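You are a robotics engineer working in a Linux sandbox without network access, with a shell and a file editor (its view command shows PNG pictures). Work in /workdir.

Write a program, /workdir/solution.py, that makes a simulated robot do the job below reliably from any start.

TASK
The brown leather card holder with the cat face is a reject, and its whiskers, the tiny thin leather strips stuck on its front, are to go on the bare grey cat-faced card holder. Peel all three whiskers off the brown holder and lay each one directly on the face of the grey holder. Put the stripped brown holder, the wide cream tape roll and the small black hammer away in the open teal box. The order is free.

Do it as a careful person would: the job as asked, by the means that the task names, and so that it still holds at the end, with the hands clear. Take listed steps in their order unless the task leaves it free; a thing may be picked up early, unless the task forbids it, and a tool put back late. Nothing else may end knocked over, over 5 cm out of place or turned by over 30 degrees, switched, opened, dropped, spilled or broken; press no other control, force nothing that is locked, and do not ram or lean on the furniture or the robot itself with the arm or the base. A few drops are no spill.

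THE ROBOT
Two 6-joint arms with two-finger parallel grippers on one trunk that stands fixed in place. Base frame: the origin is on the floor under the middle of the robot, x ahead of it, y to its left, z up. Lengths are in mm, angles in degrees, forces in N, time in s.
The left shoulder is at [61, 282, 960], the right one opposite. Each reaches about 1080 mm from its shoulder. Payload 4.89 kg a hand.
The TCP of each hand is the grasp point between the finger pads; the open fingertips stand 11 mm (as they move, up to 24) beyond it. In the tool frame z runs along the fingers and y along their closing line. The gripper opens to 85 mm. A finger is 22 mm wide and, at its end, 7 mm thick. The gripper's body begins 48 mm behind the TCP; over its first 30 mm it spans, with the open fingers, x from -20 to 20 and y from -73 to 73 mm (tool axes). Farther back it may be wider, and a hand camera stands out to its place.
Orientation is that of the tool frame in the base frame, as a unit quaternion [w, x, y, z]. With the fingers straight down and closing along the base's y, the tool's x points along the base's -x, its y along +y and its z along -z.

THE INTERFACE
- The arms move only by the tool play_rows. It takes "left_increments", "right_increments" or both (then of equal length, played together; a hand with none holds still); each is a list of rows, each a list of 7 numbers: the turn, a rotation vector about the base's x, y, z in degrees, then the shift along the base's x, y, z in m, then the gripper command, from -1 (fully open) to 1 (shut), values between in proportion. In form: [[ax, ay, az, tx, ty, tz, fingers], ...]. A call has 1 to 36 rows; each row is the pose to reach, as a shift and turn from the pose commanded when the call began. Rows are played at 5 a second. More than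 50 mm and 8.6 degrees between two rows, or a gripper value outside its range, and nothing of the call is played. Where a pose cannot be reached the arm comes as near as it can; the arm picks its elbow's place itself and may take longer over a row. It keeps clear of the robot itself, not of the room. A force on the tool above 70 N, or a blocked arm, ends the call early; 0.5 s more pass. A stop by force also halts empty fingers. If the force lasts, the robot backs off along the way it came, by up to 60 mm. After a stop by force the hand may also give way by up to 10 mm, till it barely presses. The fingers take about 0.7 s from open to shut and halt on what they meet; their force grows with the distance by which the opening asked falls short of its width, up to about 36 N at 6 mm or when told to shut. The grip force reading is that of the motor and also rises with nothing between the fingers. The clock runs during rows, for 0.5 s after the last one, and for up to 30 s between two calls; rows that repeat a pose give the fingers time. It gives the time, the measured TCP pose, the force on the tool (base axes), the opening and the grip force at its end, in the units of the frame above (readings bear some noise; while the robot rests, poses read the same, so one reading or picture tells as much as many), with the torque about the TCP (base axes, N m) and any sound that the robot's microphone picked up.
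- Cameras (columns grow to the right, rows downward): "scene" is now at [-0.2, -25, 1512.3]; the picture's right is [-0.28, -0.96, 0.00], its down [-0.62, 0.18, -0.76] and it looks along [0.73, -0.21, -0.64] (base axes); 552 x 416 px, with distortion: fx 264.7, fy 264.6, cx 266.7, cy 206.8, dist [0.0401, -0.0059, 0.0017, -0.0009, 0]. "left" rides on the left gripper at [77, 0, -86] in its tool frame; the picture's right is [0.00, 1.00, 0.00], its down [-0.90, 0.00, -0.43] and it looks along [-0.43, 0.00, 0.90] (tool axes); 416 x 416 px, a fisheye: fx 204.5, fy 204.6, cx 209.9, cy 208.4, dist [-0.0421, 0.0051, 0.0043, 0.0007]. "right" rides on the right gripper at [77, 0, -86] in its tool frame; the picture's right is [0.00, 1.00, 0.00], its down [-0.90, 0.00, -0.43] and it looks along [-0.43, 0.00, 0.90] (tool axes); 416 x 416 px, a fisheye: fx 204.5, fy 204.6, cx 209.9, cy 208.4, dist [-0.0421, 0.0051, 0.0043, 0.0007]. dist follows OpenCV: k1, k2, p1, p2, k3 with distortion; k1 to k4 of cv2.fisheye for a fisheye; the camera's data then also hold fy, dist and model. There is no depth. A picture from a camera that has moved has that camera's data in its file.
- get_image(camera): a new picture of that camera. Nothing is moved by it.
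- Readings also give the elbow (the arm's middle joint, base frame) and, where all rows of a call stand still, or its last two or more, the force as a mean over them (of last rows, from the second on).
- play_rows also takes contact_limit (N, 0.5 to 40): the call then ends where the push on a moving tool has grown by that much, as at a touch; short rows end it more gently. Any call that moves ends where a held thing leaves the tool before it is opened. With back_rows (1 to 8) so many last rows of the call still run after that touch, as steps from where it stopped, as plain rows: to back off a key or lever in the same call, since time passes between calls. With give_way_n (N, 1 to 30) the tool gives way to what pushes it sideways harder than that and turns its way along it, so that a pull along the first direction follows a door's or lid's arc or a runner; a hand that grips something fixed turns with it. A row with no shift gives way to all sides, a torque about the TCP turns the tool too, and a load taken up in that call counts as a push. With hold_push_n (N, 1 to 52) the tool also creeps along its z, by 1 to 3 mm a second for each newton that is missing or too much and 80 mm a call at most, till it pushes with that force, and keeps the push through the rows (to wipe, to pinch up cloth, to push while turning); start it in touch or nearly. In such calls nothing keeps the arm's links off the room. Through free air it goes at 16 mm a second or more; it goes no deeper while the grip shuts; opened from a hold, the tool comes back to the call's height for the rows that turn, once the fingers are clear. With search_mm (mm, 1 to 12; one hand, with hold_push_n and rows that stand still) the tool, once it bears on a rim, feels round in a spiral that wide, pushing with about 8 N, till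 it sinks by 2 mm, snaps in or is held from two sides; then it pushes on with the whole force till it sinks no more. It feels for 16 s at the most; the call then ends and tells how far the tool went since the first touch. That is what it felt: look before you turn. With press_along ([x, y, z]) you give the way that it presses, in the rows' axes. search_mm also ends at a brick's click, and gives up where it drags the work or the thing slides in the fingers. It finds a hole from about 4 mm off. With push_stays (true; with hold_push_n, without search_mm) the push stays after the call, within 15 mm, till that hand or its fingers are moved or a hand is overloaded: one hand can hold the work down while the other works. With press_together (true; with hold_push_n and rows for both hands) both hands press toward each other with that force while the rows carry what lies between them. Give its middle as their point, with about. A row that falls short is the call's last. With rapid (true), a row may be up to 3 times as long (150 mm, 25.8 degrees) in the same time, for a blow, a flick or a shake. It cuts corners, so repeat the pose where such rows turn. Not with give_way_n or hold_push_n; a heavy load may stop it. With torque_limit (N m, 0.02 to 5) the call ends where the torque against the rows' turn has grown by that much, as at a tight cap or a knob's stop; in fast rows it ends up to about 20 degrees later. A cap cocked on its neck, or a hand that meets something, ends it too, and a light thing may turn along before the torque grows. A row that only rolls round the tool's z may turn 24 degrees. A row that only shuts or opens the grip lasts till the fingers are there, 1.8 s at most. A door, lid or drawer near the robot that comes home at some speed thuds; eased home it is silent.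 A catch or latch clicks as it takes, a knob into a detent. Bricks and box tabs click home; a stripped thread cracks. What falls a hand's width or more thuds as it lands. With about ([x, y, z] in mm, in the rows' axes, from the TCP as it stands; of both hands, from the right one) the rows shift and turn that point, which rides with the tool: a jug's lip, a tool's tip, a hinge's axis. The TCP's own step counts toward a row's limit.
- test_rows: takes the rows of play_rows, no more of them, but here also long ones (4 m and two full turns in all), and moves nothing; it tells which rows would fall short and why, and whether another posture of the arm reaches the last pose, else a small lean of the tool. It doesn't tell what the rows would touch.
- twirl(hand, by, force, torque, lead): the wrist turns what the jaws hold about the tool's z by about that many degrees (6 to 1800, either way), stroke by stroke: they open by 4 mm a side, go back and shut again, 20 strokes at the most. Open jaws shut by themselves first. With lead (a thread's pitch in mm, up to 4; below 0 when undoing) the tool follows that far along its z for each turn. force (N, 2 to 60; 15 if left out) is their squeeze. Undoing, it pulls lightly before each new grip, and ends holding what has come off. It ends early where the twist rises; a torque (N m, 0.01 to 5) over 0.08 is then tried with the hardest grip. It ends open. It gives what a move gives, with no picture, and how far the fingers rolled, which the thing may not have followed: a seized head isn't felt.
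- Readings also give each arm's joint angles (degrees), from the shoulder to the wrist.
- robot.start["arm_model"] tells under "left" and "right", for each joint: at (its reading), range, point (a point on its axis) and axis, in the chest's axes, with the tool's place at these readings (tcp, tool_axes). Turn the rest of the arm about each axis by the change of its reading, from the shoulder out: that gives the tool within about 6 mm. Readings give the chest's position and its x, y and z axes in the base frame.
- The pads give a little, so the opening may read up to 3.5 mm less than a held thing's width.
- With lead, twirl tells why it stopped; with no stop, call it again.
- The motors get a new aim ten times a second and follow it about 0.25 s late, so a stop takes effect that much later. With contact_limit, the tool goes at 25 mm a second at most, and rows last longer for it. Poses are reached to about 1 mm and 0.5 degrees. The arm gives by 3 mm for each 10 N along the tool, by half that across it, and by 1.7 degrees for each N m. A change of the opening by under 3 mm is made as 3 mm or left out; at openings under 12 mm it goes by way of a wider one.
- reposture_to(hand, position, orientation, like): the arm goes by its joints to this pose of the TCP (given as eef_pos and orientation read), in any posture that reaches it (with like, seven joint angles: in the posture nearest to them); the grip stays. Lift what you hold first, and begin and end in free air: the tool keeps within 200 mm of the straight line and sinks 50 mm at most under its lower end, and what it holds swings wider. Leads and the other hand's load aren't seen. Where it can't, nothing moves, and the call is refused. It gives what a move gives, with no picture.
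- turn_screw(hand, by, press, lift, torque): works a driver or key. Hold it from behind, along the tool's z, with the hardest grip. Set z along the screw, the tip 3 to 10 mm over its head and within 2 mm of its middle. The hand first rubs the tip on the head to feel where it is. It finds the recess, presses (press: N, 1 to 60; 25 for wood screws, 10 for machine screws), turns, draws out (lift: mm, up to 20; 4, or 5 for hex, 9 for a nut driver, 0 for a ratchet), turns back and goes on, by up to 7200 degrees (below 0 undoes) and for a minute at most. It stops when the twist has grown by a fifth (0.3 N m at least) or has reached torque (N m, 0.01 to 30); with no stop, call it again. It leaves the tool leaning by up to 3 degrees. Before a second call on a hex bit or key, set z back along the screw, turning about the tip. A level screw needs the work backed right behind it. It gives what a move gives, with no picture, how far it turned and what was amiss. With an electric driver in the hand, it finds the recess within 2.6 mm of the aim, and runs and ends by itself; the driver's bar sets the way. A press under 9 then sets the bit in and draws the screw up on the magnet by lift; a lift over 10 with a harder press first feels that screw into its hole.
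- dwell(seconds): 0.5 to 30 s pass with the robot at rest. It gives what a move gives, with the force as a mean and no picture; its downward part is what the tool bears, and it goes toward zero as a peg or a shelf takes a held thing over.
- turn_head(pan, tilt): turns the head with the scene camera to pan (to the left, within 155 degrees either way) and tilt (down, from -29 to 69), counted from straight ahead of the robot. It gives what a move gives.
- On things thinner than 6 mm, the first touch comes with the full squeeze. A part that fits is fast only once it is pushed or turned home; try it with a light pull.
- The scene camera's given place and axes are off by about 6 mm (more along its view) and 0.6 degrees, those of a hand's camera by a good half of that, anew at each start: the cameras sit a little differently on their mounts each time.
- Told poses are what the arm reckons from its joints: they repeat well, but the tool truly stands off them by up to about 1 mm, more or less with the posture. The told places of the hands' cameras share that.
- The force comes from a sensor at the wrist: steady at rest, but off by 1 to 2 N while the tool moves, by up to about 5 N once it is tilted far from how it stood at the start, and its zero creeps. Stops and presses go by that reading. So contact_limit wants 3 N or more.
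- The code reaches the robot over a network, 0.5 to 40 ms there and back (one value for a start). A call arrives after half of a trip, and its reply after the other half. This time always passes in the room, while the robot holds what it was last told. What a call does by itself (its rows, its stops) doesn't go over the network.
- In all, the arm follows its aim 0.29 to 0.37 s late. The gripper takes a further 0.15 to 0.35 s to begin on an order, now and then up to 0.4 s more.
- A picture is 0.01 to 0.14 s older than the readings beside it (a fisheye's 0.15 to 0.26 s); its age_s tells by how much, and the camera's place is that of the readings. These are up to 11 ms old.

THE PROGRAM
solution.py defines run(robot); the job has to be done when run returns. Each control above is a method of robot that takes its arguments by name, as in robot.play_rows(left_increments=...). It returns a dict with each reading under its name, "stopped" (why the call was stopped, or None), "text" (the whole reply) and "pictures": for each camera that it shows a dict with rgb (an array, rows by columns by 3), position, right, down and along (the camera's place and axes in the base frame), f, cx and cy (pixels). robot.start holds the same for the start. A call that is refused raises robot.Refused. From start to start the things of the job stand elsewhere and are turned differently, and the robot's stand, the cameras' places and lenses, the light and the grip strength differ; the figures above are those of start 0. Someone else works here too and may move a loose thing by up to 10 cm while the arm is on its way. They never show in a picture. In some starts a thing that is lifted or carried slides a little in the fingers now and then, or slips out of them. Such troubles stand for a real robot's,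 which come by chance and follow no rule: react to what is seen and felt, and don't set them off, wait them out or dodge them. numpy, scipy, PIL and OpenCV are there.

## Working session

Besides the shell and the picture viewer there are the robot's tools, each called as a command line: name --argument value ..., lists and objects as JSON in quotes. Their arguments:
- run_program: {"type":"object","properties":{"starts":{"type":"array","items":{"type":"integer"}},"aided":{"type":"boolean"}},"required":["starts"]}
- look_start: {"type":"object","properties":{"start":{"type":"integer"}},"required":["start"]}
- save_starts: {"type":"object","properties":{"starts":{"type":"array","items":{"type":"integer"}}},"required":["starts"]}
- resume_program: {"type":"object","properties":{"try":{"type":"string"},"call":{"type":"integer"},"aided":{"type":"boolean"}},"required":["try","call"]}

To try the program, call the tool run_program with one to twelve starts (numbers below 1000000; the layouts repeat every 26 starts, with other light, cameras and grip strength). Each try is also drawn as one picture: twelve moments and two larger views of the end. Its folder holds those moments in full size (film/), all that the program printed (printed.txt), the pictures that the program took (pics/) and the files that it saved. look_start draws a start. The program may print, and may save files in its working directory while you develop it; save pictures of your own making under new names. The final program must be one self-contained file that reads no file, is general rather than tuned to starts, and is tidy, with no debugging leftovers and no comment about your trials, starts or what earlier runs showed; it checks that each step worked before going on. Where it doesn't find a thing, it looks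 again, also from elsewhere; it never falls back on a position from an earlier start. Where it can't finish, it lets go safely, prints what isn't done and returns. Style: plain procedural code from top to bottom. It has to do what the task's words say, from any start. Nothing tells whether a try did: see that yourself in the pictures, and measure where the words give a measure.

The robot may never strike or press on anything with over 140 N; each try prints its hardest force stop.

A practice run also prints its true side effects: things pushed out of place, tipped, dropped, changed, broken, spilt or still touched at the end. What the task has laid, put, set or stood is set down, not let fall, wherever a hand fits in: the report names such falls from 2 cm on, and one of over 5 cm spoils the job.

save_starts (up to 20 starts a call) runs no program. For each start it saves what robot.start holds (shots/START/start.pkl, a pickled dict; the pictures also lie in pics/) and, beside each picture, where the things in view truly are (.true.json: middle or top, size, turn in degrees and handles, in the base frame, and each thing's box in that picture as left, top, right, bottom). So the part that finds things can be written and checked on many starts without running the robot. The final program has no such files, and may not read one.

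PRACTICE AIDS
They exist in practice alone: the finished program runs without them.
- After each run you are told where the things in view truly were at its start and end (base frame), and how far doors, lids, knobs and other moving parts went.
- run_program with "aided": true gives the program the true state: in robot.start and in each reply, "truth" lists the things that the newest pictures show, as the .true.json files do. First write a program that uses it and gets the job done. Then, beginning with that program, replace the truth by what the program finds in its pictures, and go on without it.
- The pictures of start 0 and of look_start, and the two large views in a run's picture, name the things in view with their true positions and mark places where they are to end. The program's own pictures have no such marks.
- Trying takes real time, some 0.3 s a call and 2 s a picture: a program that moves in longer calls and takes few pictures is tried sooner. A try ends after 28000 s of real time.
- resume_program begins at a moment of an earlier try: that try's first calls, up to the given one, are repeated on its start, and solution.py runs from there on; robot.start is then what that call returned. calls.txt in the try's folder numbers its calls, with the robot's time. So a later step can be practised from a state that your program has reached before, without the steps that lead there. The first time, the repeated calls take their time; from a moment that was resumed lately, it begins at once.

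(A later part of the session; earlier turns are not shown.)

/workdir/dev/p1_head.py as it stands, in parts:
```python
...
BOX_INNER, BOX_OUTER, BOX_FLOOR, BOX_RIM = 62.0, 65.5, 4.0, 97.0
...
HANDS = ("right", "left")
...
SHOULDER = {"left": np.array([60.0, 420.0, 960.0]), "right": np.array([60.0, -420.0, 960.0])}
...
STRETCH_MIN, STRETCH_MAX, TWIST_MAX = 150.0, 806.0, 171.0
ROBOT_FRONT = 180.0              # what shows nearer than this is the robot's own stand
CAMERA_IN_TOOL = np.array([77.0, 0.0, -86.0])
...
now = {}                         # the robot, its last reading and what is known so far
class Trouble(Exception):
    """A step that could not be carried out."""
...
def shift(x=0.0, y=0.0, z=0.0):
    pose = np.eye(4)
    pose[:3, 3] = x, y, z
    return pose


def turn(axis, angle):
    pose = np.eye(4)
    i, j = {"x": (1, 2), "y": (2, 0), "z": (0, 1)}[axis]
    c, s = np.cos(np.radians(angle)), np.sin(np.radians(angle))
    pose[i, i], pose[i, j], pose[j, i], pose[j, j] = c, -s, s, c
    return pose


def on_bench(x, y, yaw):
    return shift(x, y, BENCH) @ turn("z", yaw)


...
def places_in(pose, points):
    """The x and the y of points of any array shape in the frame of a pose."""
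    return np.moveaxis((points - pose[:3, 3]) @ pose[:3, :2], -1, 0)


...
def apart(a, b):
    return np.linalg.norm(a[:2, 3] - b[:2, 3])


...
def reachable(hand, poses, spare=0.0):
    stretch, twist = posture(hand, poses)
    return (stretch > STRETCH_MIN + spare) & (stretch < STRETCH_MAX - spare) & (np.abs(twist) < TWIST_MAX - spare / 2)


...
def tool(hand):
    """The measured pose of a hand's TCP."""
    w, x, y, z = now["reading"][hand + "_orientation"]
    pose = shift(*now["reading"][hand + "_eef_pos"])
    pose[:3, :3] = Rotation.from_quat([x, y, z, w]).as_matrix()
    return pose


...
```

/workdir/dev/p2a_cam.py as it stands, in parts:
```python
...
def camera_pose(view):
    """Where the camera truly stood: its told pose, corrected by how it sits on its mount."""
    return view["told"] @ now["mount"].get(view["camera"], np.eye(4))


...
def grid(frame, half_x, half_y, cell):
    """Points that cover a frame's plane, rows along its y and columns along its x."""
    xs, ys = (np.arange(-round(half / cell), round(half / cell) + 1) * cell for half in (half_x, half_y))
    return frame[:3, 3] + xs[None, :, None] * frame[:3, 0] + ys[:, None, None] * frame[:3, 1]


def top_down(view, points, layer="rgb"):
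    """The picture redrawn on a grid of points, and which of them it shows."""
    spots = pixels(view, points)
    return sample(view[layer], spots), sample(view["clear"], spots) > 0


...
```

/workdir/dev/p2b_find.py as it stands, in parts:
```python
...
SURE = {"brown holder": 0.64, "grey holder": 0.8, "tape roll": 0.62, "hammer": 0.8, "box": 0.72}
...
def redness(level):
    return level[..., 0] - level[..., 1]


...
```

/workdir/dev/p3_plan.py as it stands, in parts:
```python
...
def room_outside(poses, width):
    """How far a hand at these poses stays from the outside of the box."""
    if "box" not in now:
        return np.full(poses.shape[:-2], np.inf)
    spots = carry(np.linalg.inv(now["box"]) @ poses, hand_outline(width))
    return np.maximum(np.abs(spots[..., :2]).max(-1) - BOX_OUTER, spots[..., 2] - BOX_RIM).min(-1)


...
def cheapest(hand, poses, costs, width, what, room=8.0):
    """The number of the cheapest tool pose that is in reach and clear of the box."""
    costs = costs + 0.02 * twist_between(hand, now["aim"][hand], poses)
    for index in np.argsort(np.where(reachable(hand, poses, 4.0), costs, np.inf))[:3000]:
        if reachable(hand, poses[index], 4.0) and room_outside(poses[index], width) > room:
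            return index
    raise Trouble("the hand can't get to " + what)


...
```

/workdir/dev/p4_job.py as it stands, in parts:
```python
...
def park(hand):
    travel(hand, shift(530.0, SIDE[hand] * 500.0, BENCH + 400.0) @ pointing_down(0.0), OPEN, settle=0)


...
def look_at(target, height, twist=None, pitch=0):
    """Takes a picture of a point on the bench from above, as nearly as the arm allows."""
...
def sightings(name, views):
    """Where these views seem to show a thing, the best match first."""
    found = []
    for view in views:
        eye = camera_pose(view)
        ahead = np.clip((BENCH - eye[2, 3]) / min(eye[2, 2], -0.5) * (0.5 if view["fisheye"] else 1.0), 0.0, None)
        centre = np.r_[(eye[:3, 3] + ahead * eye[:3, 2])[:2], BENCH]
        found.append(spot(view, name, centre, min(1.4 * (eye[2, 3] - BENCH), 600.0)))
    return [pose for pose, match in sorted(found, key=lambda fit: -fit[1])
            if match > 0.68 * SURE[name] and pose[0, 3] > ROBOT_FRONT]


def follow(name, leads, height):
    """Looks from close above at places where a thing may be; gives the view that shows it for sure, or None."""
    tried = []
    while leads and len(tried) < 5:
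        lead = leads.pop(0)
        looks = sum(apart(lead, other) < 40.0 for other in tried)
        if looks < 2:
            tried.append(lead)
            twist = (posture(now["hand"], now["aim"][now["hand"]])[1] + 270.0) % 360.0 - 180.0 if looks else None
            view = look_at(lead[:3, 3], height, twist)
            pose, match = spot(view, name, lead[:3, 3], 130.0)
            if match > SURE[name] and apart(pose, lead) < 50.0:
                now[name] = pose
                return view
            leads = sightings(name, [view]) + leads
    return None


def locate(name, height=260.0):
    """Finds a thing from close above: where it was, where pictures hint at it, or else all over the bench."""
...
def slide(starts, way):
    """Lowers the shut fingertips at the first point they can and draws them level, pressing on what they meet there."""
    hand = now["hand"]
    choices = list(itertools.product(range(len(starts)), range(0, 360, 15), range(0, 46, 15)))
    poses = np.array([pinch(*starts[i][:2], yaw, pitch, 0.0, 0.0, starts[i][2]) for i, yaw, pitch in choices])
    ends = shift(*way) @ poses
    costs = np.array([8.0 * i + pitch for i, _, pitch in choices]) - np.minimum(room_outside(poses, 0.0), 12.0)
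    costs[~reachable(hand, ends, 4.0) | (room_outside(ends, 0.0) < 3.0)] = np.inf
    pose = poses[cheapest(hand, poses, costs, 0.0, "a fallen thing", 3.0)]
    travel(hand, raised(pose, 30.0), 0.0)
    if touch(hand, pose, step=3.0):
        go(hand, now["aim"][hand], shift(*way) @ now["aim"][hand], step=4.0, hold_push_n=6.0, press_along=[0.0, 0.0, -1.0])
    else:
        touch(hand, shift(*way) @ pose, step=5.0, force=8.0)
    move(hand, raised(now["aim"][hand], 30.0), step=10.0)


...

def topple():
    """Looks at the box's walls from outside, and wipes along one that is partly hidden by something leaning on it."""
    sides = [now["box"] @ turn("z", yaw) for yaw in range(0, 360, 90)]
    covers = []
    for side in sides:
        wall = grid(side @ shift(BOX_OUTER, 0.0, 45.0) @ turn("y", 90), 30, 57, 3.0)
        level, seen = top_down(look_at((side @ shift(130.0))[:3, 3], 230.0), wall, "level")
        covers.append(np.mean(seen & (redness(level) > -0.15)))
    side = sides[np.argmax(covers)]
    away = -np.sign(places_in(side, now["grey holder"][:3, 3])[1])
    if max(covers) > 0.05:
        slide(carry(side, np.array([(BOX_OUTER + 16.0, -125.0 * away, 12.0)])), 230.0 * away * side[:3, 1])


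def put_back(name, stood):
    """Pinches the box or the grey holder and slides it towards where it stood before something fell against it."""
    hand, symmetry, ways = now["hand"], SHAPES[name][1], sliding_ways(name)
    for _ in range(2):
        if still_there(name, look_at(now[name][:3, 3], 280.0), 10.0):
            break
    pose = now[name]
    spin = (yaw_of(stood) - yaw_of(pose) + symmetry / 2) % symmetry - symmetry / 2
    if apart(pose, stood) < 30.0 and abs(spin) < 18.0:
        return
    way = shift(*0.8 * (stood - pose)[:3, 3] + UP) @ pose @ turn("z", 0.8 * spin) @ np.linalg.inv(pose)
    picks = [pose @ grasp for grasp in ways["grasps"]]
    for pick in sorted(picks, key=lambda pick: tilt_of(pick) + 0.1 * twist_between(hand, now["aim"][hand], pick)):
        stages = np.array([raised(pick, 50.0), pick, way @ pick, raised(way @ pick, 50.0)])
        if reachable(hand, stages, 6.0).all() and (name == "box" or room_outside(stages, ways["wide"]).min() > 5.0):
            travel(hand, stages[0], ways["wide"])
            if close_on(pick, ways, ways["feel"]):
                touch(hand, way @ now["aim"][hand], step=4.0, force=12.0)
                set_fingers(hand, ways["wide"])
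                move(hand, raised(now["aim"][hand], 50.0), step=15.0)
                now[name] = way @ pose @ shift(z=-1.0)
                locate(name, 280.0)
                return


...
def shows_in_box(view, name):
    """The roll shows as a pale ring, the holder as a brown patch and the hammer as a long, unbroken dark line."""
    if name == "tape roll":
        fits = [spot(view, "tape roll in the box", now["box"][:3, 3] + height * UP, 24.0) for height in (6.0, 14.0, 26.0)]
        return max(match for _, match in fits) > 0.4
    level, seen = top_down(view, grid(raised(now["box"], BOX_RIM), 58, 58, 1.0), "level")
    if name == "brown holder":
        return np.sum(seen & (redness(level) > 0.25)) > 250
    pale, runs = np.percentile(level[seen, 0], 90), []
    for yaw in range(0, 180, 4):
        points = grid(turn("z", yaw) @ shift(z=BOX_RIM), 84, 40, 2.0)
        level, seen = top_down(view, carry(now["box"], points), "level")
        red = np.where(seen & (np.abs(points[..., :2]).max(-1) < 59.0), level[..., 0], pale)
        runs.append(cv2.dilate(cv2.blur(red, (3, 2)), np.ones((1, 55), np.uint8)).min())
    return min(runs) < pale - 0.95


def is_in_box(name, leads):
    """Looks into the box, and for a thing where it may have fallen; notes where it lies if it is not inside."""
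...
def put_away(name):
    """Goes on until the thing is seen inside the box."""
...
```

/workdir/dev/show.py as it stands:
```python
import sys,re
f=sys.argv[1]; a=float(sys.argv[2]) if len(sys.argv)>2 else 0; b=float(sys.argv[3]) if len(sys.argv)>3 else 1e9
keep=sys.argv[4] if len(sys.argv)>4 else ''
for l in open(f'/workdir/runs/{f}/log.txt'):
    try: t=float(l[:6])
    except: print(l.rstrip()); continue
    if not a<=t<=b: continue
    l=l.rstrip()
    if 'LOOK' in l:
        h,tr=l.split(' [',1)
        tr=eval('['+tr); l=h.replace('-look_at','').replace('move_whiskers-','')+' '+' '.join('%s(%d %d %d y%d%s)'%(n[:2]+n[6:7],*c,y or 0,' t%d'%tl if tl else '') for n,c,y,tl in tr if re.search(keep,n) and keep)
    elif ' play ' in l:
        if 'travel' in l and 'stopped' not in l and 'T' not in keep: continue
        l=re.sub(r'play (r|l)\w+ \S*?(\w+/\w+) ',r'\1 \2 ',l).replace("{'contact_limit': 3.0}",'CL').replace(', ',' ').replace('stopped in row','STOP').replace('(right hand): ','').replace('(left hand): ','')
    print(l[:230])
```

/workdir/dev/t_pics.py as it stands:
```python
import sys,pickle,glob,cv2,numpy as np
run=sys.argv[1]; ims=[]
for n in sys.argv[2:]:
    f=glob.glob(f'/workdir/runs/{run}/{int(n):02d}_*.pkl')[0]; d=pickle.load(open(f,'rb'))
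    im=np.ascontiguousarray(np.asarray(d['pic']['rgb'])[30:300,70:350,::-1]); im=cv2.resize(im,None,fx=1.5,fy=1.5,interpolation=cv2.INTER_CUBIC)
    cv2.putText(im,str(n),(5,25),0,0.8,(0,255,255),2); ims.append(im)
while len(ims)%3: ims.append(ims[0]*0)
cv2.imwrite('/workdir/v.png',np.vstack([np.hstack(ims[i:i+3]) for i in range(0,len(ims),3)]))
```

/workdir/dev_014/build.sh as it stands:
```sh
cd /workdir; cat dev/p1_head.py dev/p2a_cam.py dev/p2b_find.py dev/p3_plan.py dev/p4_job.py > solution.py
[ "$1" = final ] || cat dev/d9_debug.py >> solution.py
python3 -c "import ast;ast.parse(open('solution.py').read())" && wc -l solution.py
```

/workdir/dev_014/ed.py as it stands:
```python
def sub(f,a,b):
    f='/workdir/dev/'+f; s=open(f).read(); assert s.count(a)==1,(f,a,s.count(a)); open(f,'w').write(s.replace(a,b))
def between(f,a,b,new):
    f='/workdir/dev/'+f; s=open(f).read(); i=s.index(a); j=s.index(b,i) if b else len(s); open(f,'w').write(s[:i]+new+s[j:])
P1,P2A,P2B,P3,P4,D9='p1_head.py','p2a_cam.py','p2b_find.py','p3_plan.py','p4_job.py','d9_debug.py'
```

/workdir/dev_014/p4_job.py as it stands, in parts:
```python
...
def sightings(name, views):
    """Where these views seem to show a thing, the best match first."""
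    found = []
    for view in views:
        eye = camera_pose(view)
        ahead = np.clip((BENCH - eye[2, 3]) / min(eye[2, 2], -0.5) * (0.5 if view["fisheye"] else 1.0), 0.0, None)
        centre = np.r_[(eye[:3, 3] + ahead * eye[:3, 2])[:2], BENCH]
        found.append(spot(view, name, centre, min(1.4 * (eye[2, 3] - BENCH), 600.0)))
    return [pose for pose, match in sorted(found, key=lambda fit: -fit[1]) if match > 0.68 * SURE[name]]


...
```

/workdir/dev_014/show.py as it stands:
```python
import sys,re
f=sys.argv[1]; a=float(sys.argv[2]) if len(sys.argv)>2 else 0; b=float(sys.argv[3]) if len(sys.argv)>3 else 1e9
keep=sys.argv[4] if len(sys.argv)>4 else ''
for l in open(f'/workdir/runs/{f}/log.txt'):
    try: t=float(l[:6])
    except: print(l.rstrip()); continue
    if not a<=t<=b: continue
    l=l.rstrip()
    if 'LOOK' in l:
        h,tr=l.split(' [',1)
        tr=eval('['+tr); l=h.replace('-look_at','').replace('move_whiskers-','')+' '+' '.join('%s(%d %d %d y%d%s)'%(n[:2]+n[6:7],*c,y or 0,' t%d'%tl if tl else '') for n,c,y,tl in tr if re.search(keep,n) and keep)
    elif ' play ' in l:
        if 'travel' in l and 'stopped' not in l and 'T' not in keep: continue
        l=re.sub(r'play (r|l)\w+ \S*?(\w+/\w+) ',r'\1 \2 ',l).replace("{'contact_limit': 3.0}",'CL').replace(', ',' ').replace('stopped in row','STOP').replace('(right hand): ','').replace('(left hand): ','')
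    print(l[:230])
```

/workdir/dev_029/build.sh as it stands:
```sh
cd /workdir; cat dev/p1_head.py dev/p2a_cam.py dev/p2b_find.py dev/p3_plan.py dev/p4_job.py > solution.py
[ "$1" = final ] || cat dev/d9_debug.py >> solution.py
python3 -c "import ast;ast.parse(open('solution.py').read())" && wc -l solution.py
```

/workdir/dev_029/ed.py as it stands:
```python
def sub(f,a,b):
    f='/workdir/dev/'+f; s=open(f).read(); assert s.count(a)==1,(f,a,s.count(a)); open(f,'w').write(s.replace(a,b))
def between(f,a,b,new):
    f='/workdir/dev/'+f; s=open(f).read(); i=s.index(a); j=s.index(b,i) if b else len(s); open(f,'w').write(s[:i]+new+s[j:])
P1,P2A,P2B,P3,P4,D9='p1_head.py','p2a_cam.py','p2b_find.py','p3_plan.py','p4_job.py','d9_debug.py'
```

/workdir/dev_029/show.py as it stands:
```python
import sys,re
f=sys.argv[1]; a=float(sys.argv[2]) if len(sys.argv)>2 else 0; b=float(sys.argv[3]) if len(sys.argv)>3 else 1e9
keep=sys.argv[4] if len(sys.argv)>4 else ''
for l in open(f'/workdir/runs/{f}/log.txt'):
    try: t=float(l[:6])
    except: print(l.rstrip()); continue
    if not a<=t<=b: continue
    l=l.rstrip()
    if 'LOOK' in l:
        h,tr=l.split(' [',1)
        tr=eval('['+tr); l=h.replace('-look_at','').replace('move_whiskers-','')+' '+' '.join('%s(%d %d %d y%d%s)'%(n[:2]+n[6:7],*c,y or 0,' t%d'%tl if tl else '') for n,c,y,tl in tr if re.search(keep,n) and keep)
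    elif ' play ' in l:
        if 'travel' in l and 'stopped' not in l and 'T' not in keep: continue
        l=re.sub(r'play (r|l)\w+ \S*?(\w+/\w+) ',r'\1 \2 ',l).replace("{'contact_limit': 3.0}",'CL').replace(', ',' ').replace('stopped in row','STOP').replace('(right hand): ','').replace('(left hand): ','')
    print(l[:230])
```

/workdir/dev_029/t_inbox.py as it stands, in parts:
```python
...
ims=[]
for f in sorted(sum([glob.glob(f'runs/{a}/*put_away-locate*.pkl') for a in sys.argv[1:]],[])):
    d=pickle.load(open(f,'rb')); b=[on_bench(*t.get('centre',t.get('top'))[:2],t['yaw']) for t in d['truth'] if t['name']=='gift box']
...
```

resume_program --try "028_start31" --call 149 --aided true

```text
start 31: the program ran to its end; ended at 551 s after 118 calls; force stops 0; side effects: none; picture: runs/037_start31/film.png
truly, at the start (base frame, mm): cat card holder middle [756.0, -48.0, 753.0], turned -59.0 degrees; brown cat holder middle [644.0, 79.0, 753.0], turned -45.0 degrees; double-sided tape roll middle [809.0, 108.0, 762.0], turned -45.0 degrees; small hammer middle [941.0, -238.0, 758.0], turned 177.0 degrees; leather offcut middle [537.0, 214.0, 751.0], turned -45.0 degrees; leather offcut middle [534.0, 203.0, 752.0], turned -45.0 degrees; leather offcut middle [522.0, 185.0, 752.0], turned -45.0 degrees; leather offcut middle [518.0, 201.0, 752.0], turned -45.0 degrees; folded leather liner sheet middle [719.0, 343.0, 759.0], its own corners [[481.0, 369.0, 758.0], [483.0, 365.0, 757.0], [699.0, 581.0, 757.0], [696.0, 584.0, 759.0]], 52% lying open; leather offcut middle [498.0, 188.0, 750.0], turned -45.0 degrees; folded faux leather middle [732.0, 338.0, 758.0], its own corners [[600.0, 258.0, 761.0], [482.0, 364.0, 754.0],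 [699.0, 581.0, 755.0], [696.0, 584.0, 761.0]], 59% lying open; leather offcut middle [492.0, 245.0, 751.0], turned -45.0 degrees; faux leather sheet middle [730.0, 342.0, 753.0], its own corners [[497.0, 373.0, 753.0], [757.0, 101.0, 753.0], [964.0, 317.0, 753.0], [702.0, 578.0, 753.0]], 100% lying open; leather offcut middle [481.0, 209.0, 751.0], turned -45.0 degrees; faux leather sheet middle [731.0, 341.0, 751.0], its own corners [[498.0, 374.0, 751.0], [757.0, 97.0, 751.0], [965.0, 315.0, 751.0], [702.0, 578.0, 751.0]], 100% lying open; tape liner scrap middle [474.0, 214.0, 752.0], turned -44.0 degrees
truly, at the end (base frame, mm): cat card holder middle [756.0, -49.0, 753.0], turned -59.0 degrees; brown cat holder middle [802.0, 2.0, 789.0], turned -125.0 degrees; gift box top [909.0, -10.0, 754.0], turned -45.0 degrees; double-sided tape roll middle [809.0, 108.0, 762.0], turned -45.0 degrees; small hammer middle [941.0, -238.0, 758.0], turned 177.0 degrees
truly, parts that move: table drawer slides from 0 (shut) to 280 (open) mm: 0 at the start, 0 to 0 on the way, 0 at the end; burnishing wheel turns from 0 (shut) to 360 (open) degrees: -0 at the start, -0 to -0 on the way, -0 at the end; rivet press lever turns from 0 (shut) to 55 (open) degrees: -0 at the start, -0 to -0 on the way, -0 at the end; rivet press ram slides from 0 (shut) to 26 (open) mm: -0 at the start, -0 to -0 on the way, -0 at the end; hot stamp switch turns from -12 (shut) to 12 (open) degrees: -12 at the start, -12 to -12 on the way, -12 at the end; hot stamp ram slides from 0 (shut) to 26 (open) mm: -0 at the start, -0 to -0 on the way, -0 at the end
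False
Traceback (most recent call last):
  File "solution.py", line 1600, in run
    try: _run(robot)
         ~~~~^^^^^^^
  File "solution.py", line 1619, in _resume
    put_away("brown holder")
    ~~~~~~~~^^^^^^^^^^^^^^^^
  File "solution.py", line 1491, in put_away
    locate(name)
    ~~~~~~^^^^^^
  File "solution.py", line 1073, in locate
    raise Trouble(f"the {name} is nowhere to be seen")
<run_path>.Trouble: the brown holder is nowhere to be seen

end 551 s
```

```bash
cd /workdir; python3 dev/show.py 037_start31 0 460 'brown c' | grep -v "spot" | cut -c1-130 | awk 'NR<=45' | sed 's/put_away-//; s/is_in_box-//' | paste - - | cut -c1-220; grep "spot brown" runs/037_start31/log.txt | head -30 | awk '{print $1,$5,$6,$7,$8,$9}' | paste - - -; python3 dev/t_pics.py 037_start31 1 2 3 4 5 6
```

```text
 308.8 LOOK 01_locate-follow brc(802 2 789 y-125 t66)	 312.0 LOOK 02_follow brc(802 2 789 y-125 t66)
 316.0 LOOK 03_follow brc(802 2 789 y-125 t66)	 319.2 LOOK 04_follow brc(802 2 789 y-125 t66)
 323.3 LOOK 05_locate-follow brc(802 2 789 y-125 t66)	 327.3 LOOK 06_locate-follow brc(802 2 789 y-125 t66)
 331.1 LOOK 07_locate brc(802 2 789 y-125 t66)	 334.9 LOOK 08_locate-follow brc(802 2 789 y-125 t66)
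 339.8 LOOK 09_locate brc(802 2 789 y-125 t66)	 343.7 LOOK 10_locate-follow brc(802 2 789 y-125 t66)
 349.0 LOOK 11_locate brc(802 2 789 y-125 t66)	 354.1 LOOK 12_locate-follow brc(802 2 789 y-125 t66)
 357.9 LOOK 13_locate brc(802 2 789 y-125 t66)	 362.0 LOOK 14_locate-follow brc(802 2 789 y-125 t66)
 367.3 LOOK 15_locate brc(802 2 789 y-125 t66)	 372.6 LOOK 16_locate-follow brc(802 2 789 y-125 t66)
 377.0 LOOK 17_locate brc(802 2 789 y-125 t66)	 382.1 LOOK 18_locate-follow brc(802 2 789 y-125 t66)
 385.4 LOOK 19_locate-follow brc(802 2 789 y-125 t66)	 389.5 LOOK 20_locate-follow brc(802 2 789 y-125 t66)
 391.3 LOOK 21_locate-follow brc(802 2 789 y-125 t66)	 395.3 LOOK 22_locate-follow brc(802 2 789 y-125 t66)
 399.2 LOOK 23_locate-follow brc(802 2 789 y-125 t66)	 403.1 LOOK 24_locate-follow brc(802 2 789 y-125 t66)
 406.9 LOOK 25_locate-follow brc(802 2 789 y-125 t66)	 411.3 LOOK 26_locate brc(802 2 789 y-125 t66)
 415.6 LOOK 27_locate-follow brc(802 2 789 y-125 t66)	 419.1 LOOK 28_locate-follow brc(802 2 789 y-125 t66)
 423.2 LOOK 29_locate-follow brc(802 2 789 y-125 t66)	 427.3 LOOK 30_locate-follow brc(802 2 789 y-125 t66)
 431.2 LOOK 31_locate-follow brc(802 2 789 y-125 t66)	 435.3 LOOK 32_locate brc(802 2 789 y-125 t66)
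 439.2 LOOK 33_locate-follow brc(802 2 789 y-125 t66)	 443.1 LOOK 34_locate-follow brc(802 2 789 y-125 t66)
 447.0 LOOK 35_locate-follow brc(802 2 789 y-125 t66)	 452.2 LOOK 36_locate brc(802 2 789 y-125 t66)
 456.5 LOOK 37_locate-follow brc(802 2 789 y-125 t66)	  File "solution.py", line 1600, in run
    try: _run(robot)	         ~~~~^^^^^^^
  File "solution.py", line 1619, in _resume	    put_away("brown holder")
    ~~~~~~~~^^^^^^^^^^^^^^^^	  File "solution.py", line 1491, in put_away
    locate(name)	
308.8 (898.9 -41.0 847.0 y-46) 0.00	312.0 (712.7 -29.2 750.0 y48) 0.00	312.0 (824.2 -7.8 750.0 y-122) 0.67
316.0 (820.5 -48.1 750.0 y138) 0.00	316.0 (1153.6 -319.9 750.0 y58) 0.31	319.2 (815.0 -41.0 750.0 y139) 0.00
319.2 (1153.7 -319.2 750.0 y58) 0.29	323.3 (712.8 -28.8 750.0 y48) 0.00	323.3 (822.5 -9.8 750.0 y-122) 0.69
327.3 (814.6 -42.6 750.0 y139) 0.00	327.3 (1070.4 -94.4 750.0 y50) 0.00	331.1 (830.2 -0.2 750.0 y-114) 0.46
334.9 (815.5 -41.7 750.0 y138) 0.00	334.9 (1147.6 -315.0 750.0 y50) 0.28	339.8 (823.7 -12.6 750.0 y-123) 0.65
343.7 (820.5 -47.3 750.0 y139) 0.00	343.7 (1069.9 -93.4 750.0 y46) 0.00	349.0 (867.9 14.9 750.0 y7) 0.62
354.1 (812.6 -45.0 750.0 y138) 0.00	354.1 (1158.7 -318.5 750.0 y65) 0.21	357.9 (1330.7 452.8 750.0 y-46) 0.52
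362.0 (1362.7 380.9 750.0 y145) 0.00	362.0 (815.3 -4.6 750.0 y-103) 0.26	367.3 (823.4 -6.6 750.0 y67) 0.50
372.6 (815.9 -41.2 750.0 y139) 0.00	372.6 (1070.5 -95.2 750.0 y46) 0.00	377.0 (1193.1 -540.1 750.0 y119) 0.54
382.1 (1297.9 -493.4 750.0 y18) 0.54	382.1 (1298.1 -493.6 750.0 y17) 0.54	385.4 (1299.9 -490.4 750.0 y20) 0.52
```

View /workdir/v.png

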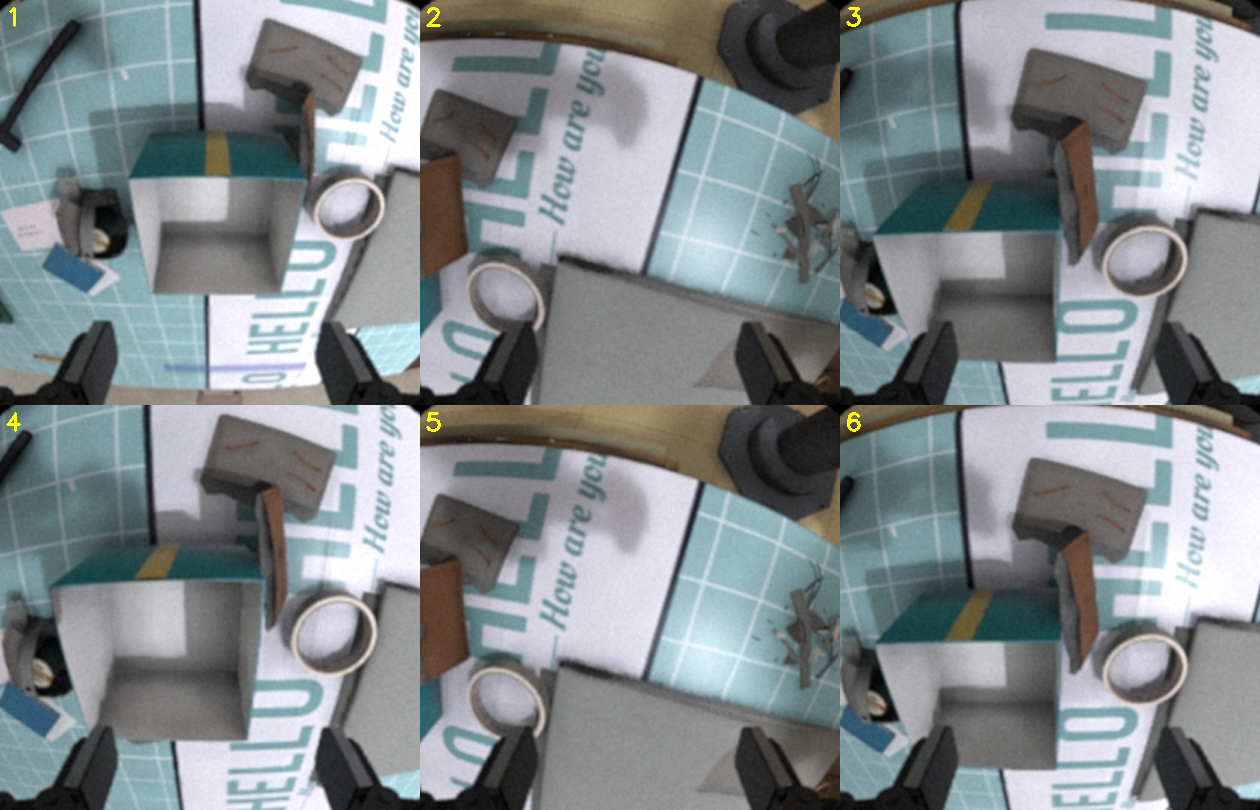

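```bash
cd /workdir; grep "spot brown\|LOOK" runs/037_start31/log.txt | awk '/LOOK/{t=$3} /spot/{if($9>0.6) print t,$5,$6,$7,$8,$9}' | cut -c1-100 | head -14; python3 dev/t_pics.py 037_start31 19 20 21 23 24 25
```

```text
02_is_in_box-follow-look_at (824.2 -7.8 750.0 y-122) 0.67
05_is_in_box-locate-follow-look_at (822.5 -9.8 750.0 y-122) 0.69
09_is_in_box-locate-look_at (823.7 -12.6 750.0 y-123) 0.65
11_is_in_box-locate-look_at (867.9 14.9 750.0 y7) 0.62
20_is_in_box-locate-follow-look_at (1474.0 -609.8 750.0 y-54) 0.66
21_put_away-locate-follow-look_at (1551.2 -431.1 750.0 y-133) 0.63
23_put_away-locate-follow-look_at (1530.6 -640.0 750.0 y-23) 0.65
25_put_away-locate-follow-look_at (1534.9 -643.7 750.0 y-30) 0.66
29_put_away-locate-follow-look_at (1545.0 -435.5 750.0 y-133) 0.64
31_put_away-locate-follow-look_at (1535.1 -641.9 750.0 y-29) 0.64
32_put_away-locate-look_at (1294.6 -503.8 750.0 y95) 0.69
34_put_away-locate-follow-look_at (1536.6 -646.4 750.0 y-26) 0.67
36_put_away-locate-look_at (1300.1 -493.9 750.0 y166) 0.62
37_put_away-locate-follow-look_at (1511.5 -633.9 750.0 y-41) 0.63
```

View /workdir/v.png

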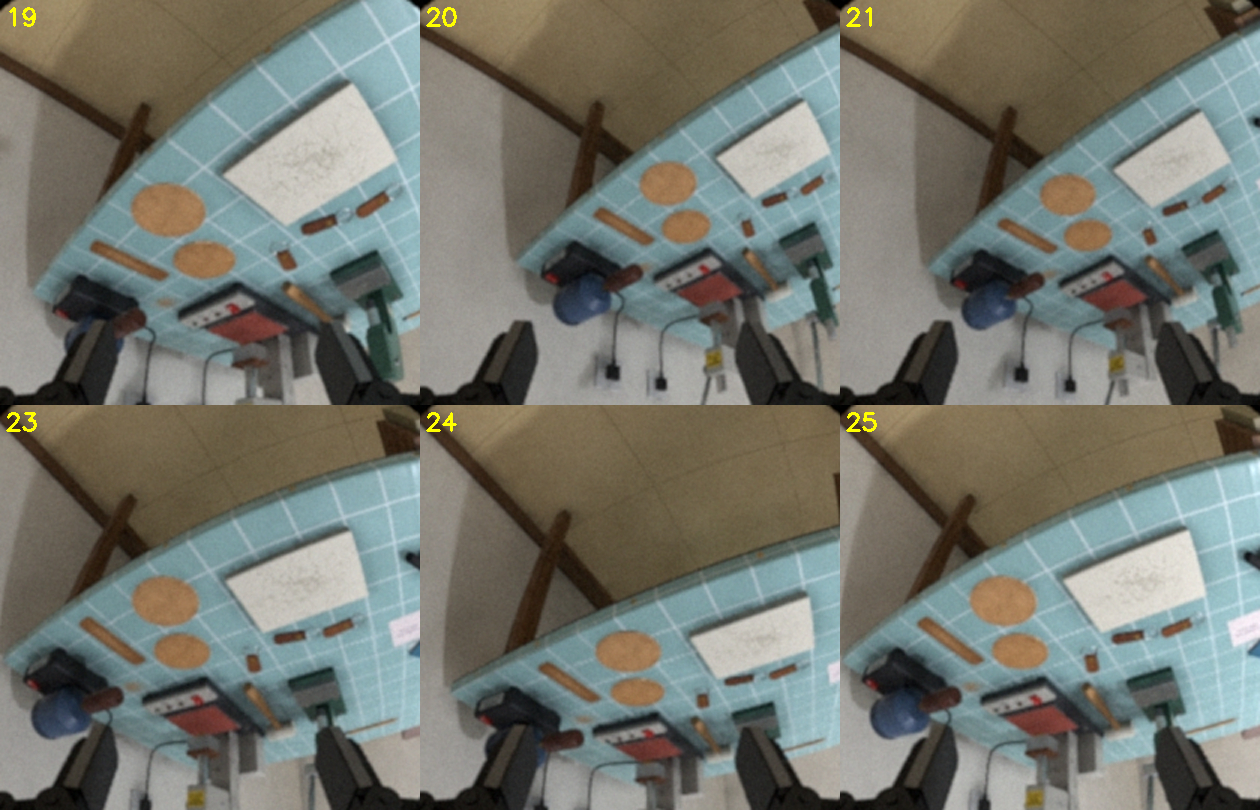

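```bash
cd /workdir; for r in runs/02[1579]_* runs/035*; do awk '/LOOK 01/{f=1} f&&/spot brown/{printf "%s ",$9; exit}' $r/log.txt; done; echo; python3 - <<'E'
exec(open('dev/ed.py').read())
sub(P4,'''        try:
            locate(name)
        except Trouble:
            topple()
            locate(name)
''','''        topple()
        locate(name)
''')
sub(P4,'''    return [pose for pose, match in sorted(found, key=lambda fit: -fit[1])
            if match > 0.68 * SURE[name] and pose[0, 3] > ROBOT_FRONT]''','''    return [pose for pose, match in sorted(found, key=lambda fit: -fit[1]) if match > 0.68 * SURE[name]
            and pose[0, 3] > ROBOT_FRONT and min(apart(pose, shift(*SHOULDER[hand])) for hand in HANDS) < REACH]''')
sub(P4,'''            if match > SURE[name] and apart(pose, lead) < 50.0:''','''            remote = "box" in now and apart(pose, now["box"]) > 400.0
            if match > max(SURE[name], 0.8 * remote) and apart(pose, lead) < 50.0:''')
sub(P1,'''ROBOT_FRONT = 180.0 ''','''REACH = 1100.0                   # from a shoulder
ROBOT_FRONT = 180.0 ''')
E
sh dev/build.sh && python3 dev/mk_resume.py 028_start31 31 "[]" <<'E'
locate("box", 290.0)
topple()
put_away("brown holder")
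park(now["hand"])
E
```

```text
0.92 0.92 0.93 0.91 0.92 0.92 0.93 0.93 0.91 0.92 0.90 0.91 0.93 0.92 0.91 0.91 0.93 0.94 0.92 0.83 0.91 0.92 0.92 0.91 0.93 0.90 0.92 0.93 0.91 0.92 
1601 solution.py
```

resume_program --try "028_start31" --call 149 --aided true

```text
start 31: the program ran to its end; ended at 506 s after 96 calls; force stops 0; side effects: thread caddy was pushed out of place; gift box was pushed out of place; order note was pushed out of place; picture: runs/038_start31/film.png
truly, at the start (base frame, mm): cat card holder middle [756.0, -48.0, 753.0], turned -59.0 degrees; brown cat holder middle [644.0, 79.0, 753.0], turned -45.0 degrees; double-sided tape roll middle [809.0, 108.0, 762.0], turned -45.0 degrees; small hammer middle [941.0, -238.0, 758.0], turned 177.0 degrees; leather offcut middle [537.0, 214.0, 751.0], turned -45.0 degrees; leather offcut middle [534.0, 203.0, 752.0], turned -45.0 degrees; leather offcut middle [522.0, 185.0, 752.0], turned -45.0 degrees; leather offcut middle [518.0, 201.0, 752.0], turned -45.0 degrees; folded leather liner sheet middle [719.0, 343.0, 759.0], its own corners [[481.0, 369.0, 758.0], [483.0, 365.0, 757.0], [699.0, 581.0, 757.0], [696.0, 584.0, 759.0]], 52% lying open; leather offcut middle [498.0, 188.0, 750.0], turned -45.0 degrees; folded faux leather middle [732.0, 338.0, 758.0], its own corners [[600.0, 258.0, 761.0], [482.0, 364.0, 754.0], [699.0, 581.0, 755.0], [696.0, 584.0, 761.0]], 59% lying open; leather offcut middle [492.0, 245.0, 751.0], turned -45.0 degrees; faux leather sheet middle [730.0, 342.0, 753.0], its own corners [[497.0, 373.0, 753.0], [757.0, 101.0, 753.0], [964.0, 317.0, 753.0], [702.0, 578.0, 753.0]], 100% lying open; leather offcut middle [481.0, 209.0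, 751.0], turned -45.0 degrees; faux leather sheet middle [731.0, 341.0, 751.0], its own corners [[498.0, 374.0, 751.0], [757.0, 97.0, 751.0], [965.0, 315.0, 751.0], [702.0, 578.0, 751.0]], 100% lying open; tape liner scrap middle [474.0, 214.0, 752.0], turned -44.0 degrees
truly, at the end (base frame, mm): cat card holder middle [755.0, -47.0, 753.0], turned -60.0 degrees; brown cat holder middle [993.0, -94.0, 757.0], turned 47.0 degrees; double-sided tape roll middle [809.0, 108.0, 762.0], turned -45.0 degrees; small hammer middle [941.0, -238.0, 758.0], turned 177.0 degrees
truly, parts that move: table drawer slides from 0 (shut) to 280 (open) mm: 0 at the start, 0 to 0 on the way, 0 at the end
Trying again: the brown holder won't go into the box as it is held
Trying again: stopped in row 9 (right hand): the held thing left the tool; the commanded pose is now the measured one
end 506 s
```

```bash
cd /workdir; python3 dev/show.py 038_start31 0 400 'brown c|gift' | grep -v "recover\|release" | cut -c1-180 | head -24; python3 dev/t_pics.py 038_start31 2 3 4 5 6 7
```

```text
 308.8 LOOK 01_locate-follow brc(802 2 789 y-125 t66) gio(909 -10 798 y-45)
 308.8   spot box (909.7 -11.5 750.0 y45) 0.84
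 310.9 LOOK 02_topple brc(802 2 789 y-125 t66) gio(909 -10 798 y-45)
 313.2 LOOK 03_topple brc(802 2 789 y-125 t66) gio(909 -10 798 y-45)
 315.9 LOOK 04_topple brc(802 2 789 y-125 t66) gio(909 -10 798 y-45)
 318.2 LOOK 05_topple brc(802 2 789 y-125 t66) gio(909 -10 798 y-45)
 324.3 r slide/touch 11 CL [873.1 134.4 788.2] goal [873.4 134.6 788.5] tilt 30 F [-1.4 1.8 0.8] T [-0.24 -0.15 -0.14] w 0.0
 328.2 r slide/touch 16 {'contact_limit': 8.0} [928.4 79.6 788.9] goal [928.6 79.0 788.5] tilt 30 F [-1.9 2.4 0.2] T [-0.31 -0.23 -0.18] w 0.0
 332.2 r slide/touch 16 {'contact_limit': 8.0} [982.0 22.5 788.6] goal [983.9 23.4 788.5] tilt 30 F [-1.5 2.5 0.3] T [-0.33 -0.19 -0.19] w 0.0
 333.1 r slide/touch 15 {'contact_limit': 8.0} [982.1 22.6 788.8] goal [1035.4 -28.6 788.5] tilt 30 F [-1.8 2.5 0.3] T [-0.32 -0.19 -0.2] w 0.0
 334.4 r topple/slide 4  [981.9 22.4 818.3] goal [982.1 22.6 818.8] tilt 30 F [-1.9 1.7 -0.4] T [-0.24 -0.3 -0.14] w 0.0
 338.5 LOOK 06_put_away-locate-follow brc(814 -6 757 y-123 t4)
 338.5   spot brown holder (774.6 -53.6 750.0 y-144) 0.00
 338.5   spot brown holder (815.9 -7.8 750.0 y-120) 0.76
 343.3 LOOK 07_put_away-locate-follow brc(814 -6 757 y-123 t4) gio(995 -97 798 y-44)
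 343.3   spot brown holder (813.8 -7.3 750.0 y-122) 0.87
 353.8 LOOK 08_put_away-take-use brc(814 -6 757 y-123 t4)
 361.1 LOOK 09_put_away-take-use brc(814 -6 757 y-123 t4) gio(995 -97 798 y-44)
 365.6 LOOK 10_put_away-take-use brc(814 -6 757 y-123 t4) gio(995 -97 798 y-44)
 368.9 LOOK 11_put_away-take-use brc(814 -6 757 y-123 t4)
 368.9   calibrate True [1.5 4.1 7.4] [-0.   -0.13  0.12]
 374.0 LOOK 12_put_away-take-locate-follow brc(814 -6 757 y-123 t4) gio(995 -97 798 y-44)
 374.0   spot box (994.1 -95.5 750.0 y44) 0.73
 374.0   spot box (994.0 -95.6 750.0 y45) 0.73
```

View /workdir/v.png

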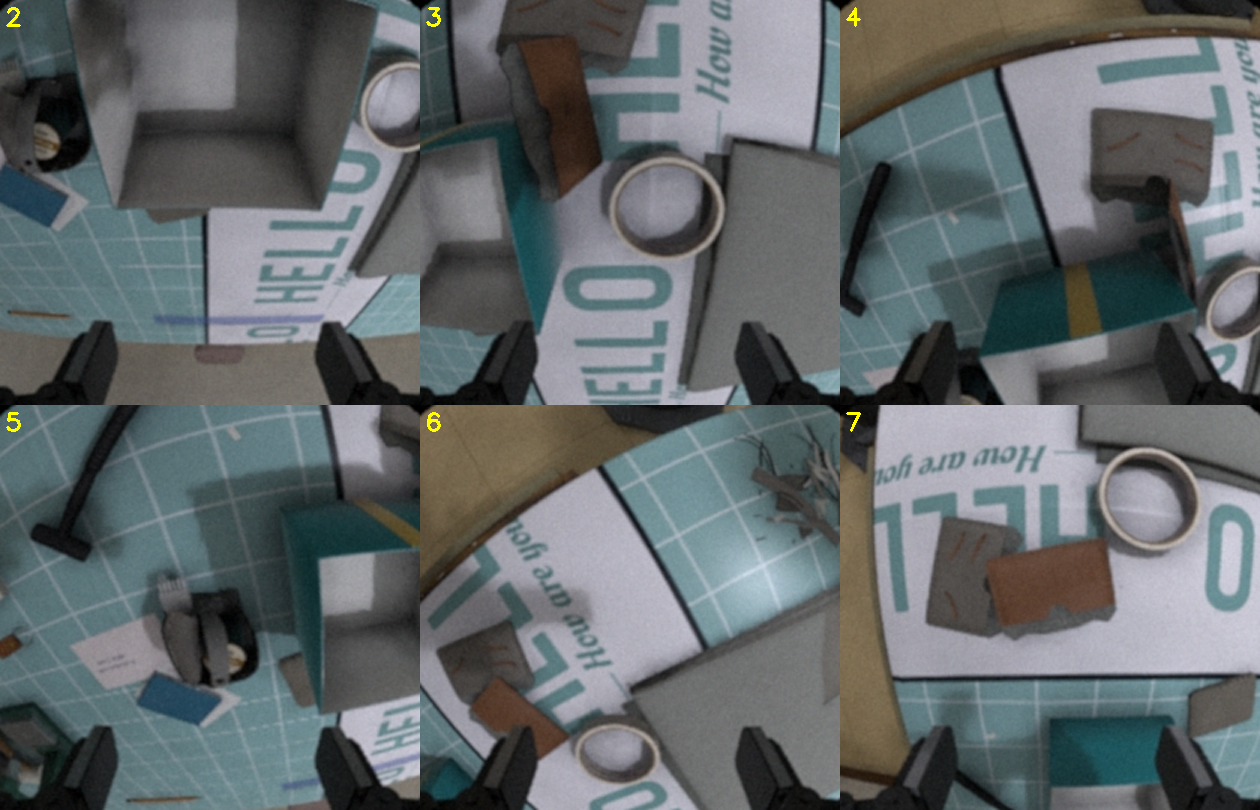

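```bash
cd /workdir; python3 - <<'E'
exec(open('dev/ed.py').read())
sub(P4,'''    ends = shift(*way) @ poses
    costs = np.array([8.0 * i + pitch for i, _, pitch in choices]) - np.minimum(room_outside(poses, 0.0), 12.0)
    costs[~reachable(hand, ends, 4.0) | (room_outside(ends, 0.0) < 3.0)] = np.inf
    pose = poses[cheapest(hand, poses, costs, 0.0, "a fallen thing", 3.0)]
''','''    room = np.min([room_outside(shift(*part * way) @ poses, 0.0) for part in np.linspace(0.0, 1.0, 7)], 0)
    costs = np.array([8.0 * i + pitch for i, _, pitch in choices]) - np.minimum(room, 12.0)
    costs[~reachable(hand, shift(*way) @ poses, 4.0) | (room < 3.0)] = np.inf
    pose = poses[cheapest(hand, poses, costs, 0.0, "a fallen thing", 3.0)]
''')
between(P4,'def topple():','def put_back(','''def topple():
    """Looks at the box's walls from outside, and wipes along the one that the brown holder leans on, if any."""
    for yaw in range(0, 360, 90):
        side = now["box"] @ turn("z", yaw)
        view = look_at((side @ shift(170.0))[:3, 3], 230.0)
        level, seen = top_down(view, grid(side @ shift(BOX_OUTER, 0.0, 40.0) @ turn("y", 90), 24, 63, 3.0), "level")
        if places_in(side, camera_pose(view)[:3, 3])[0] > 110.0 and np.mean(seen & (redness(level) > 0.3)) > 0.06:
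            along = -np.sign(places_in(side, now["grey holder"][:3, 3])[1]) * side[:3, 1]
            slide([(side @ shift(BOX_OUTER + 18.0, 0.0, 12.0))[:3, 3] - 150.0 * along], 235.0 * along)
            return


''')
sub(P4,'''        topple()
        locate(name)
''','''        if name == "brown holder":
            topple()
        locate(name)
''')
between(P3,'''    for index in np.argsort(np.where(reachable(hand, poses, 4.0), costs''','''    raise Trouble("the hand can't get to " + what)''','''    costs = np.where(reachable(hand, poses, 4.0), costs, np.inf)
    for index in np.argsort(costs)[:3000]:
        if np.isfinite(costs[index]) and room_outside(poses[index], width) > room:
            return index
''')
E
sh dev/build.sh && python3 dev/mk_resume.py 028_start31 31 "[]" <<'E'
print(is_in_box("brown holder", [now["brown holder"], on_bench(*tool(now["hand"])[:2, 3], 0.0)]))
put_away("brown holder")
park(now["hand"])
E
```

```text
1601 solution.py
```

resume_program --try "028_start31" --call 149 --aided true

```text
start 31: the program ran to its end; ended at 679 s after 182 calls; force stops 0; side effects: none; picture: runs/039_start31/film.png
truly, at the start (base frame, mm): cat card holder middle [756.0, -48.0, 753.0], turned -59.0 degrees; brown cat holder middle [644.0, 79.0, 753.0], turned -45.0 degrees; double-sided tape roll middle [809.0, 108.0, 762.0], turned -45.0 degrees; small hammer middle [941.0, -238.0, 758.0], turned 177.0 degrees; leather offcut middle [537.0, 214.0, 751.0], turned -45.0 degrees; leather offcut middle [534.0, 203.0, 752.0], turned -45.0 degrees; leather offcut middle [522.0, 185.0, 752.0], turned -45.0 degrees; leather offcut middle [518.0, 201.0, 752.0], turned -45.0 degrees; folded leather liner sheet middle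 [719.0, 343.0, 759.0], its own corners [[481.0, 369.0, 758.0], [483.0, 365.0, 757.0], [699.0, 581.0, 757.0], [696.0, 584.0, 759.0]], 52% lying open; leather offcut middle [498.0, 188.0, 750.0], turned -45.0 degrees; folded faux leather middle [732.0, 338.0, 758.0], its own corners [[600.0, 258.0, 761.0], [482.0, 364.0, 754.0], [699.0, 581.0, 755.0], [696.0, 584.0, 761.0]], 59% lying open; leather offcut middle [492.0, 245.0, 751.0], turned -45.0 degrees; faux leather sheet middle [730.0, 342.0, 753.0], its own corners [[497.0, 373.0, 753.0], [757.0, 101.0, 753.0], [964.0, 317.0, 753.0], [702.0, 578.0, 753.0]], 100% lying open; leather offcut middle [481.0, 209.0, 751.0], turned -45.0 degrees; faux leather sheet middle [731.0, 341.0, 751.0], its own corners [[498.0, 374.0, 751.0], [757.0, 97.0, 751.0], [965.0, 315.0, 751.0], [702.0, 578.0, 751.0]], 100% lying open; tape liner scrap middle [474.0, 214.0, 752.0], turned -44.0 degrees
truly, at the end (base frame, mm): cat card holder middle [761.0, -41.0, 753.0], turned -58.0 degrees; brown whisker middle [732.0, -28.0, 756.0], turned -76.0 degrees; brown whisker middle [747.0, -17.0, 756.0], turned 108.0 degrees; brown cat holder middle [918.0, -25.0, 757.0], turned -53.0 degrees; gift box top [919.0, -14.0, 754.0], turned -45.0 degrees; double-sided tape roll middle [784.0, 80.0, 762.0], turned -24.0 degrees; small hammer middle [941.0, -238.0, 758.0], turned 177.0 degrees
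truly, parts that move: table drawer slides from 0 (shut) to 280 (open) mm: 0 at the start, 0 to 0 on the way, 0 at the end
False
Trying again: the brown holder is not between the fingers
Trying again: the fingers came down on something beside the brown holder
Trying again: the brown holder is not between the fingers
Trying again: the fingers came down on something beside the brown holder
Trying again: the fingers came down on something beside the brown holder
Trying again: the fingers came down on something beside the brown holder
Trying again: the fingers came down on something beside the brown holder
Trying again: the fingers had no room around the brown holder
Trying again: the fingers came down on something beside the brown holder
Trying again: the brown holder is not between the fingers
Trying again: the fingers came down on something beside the brown holder
Trying again: stopped in row 18 (left hand): the held thing left the tool; the commanded pose is now the measured one
end 679 s
```

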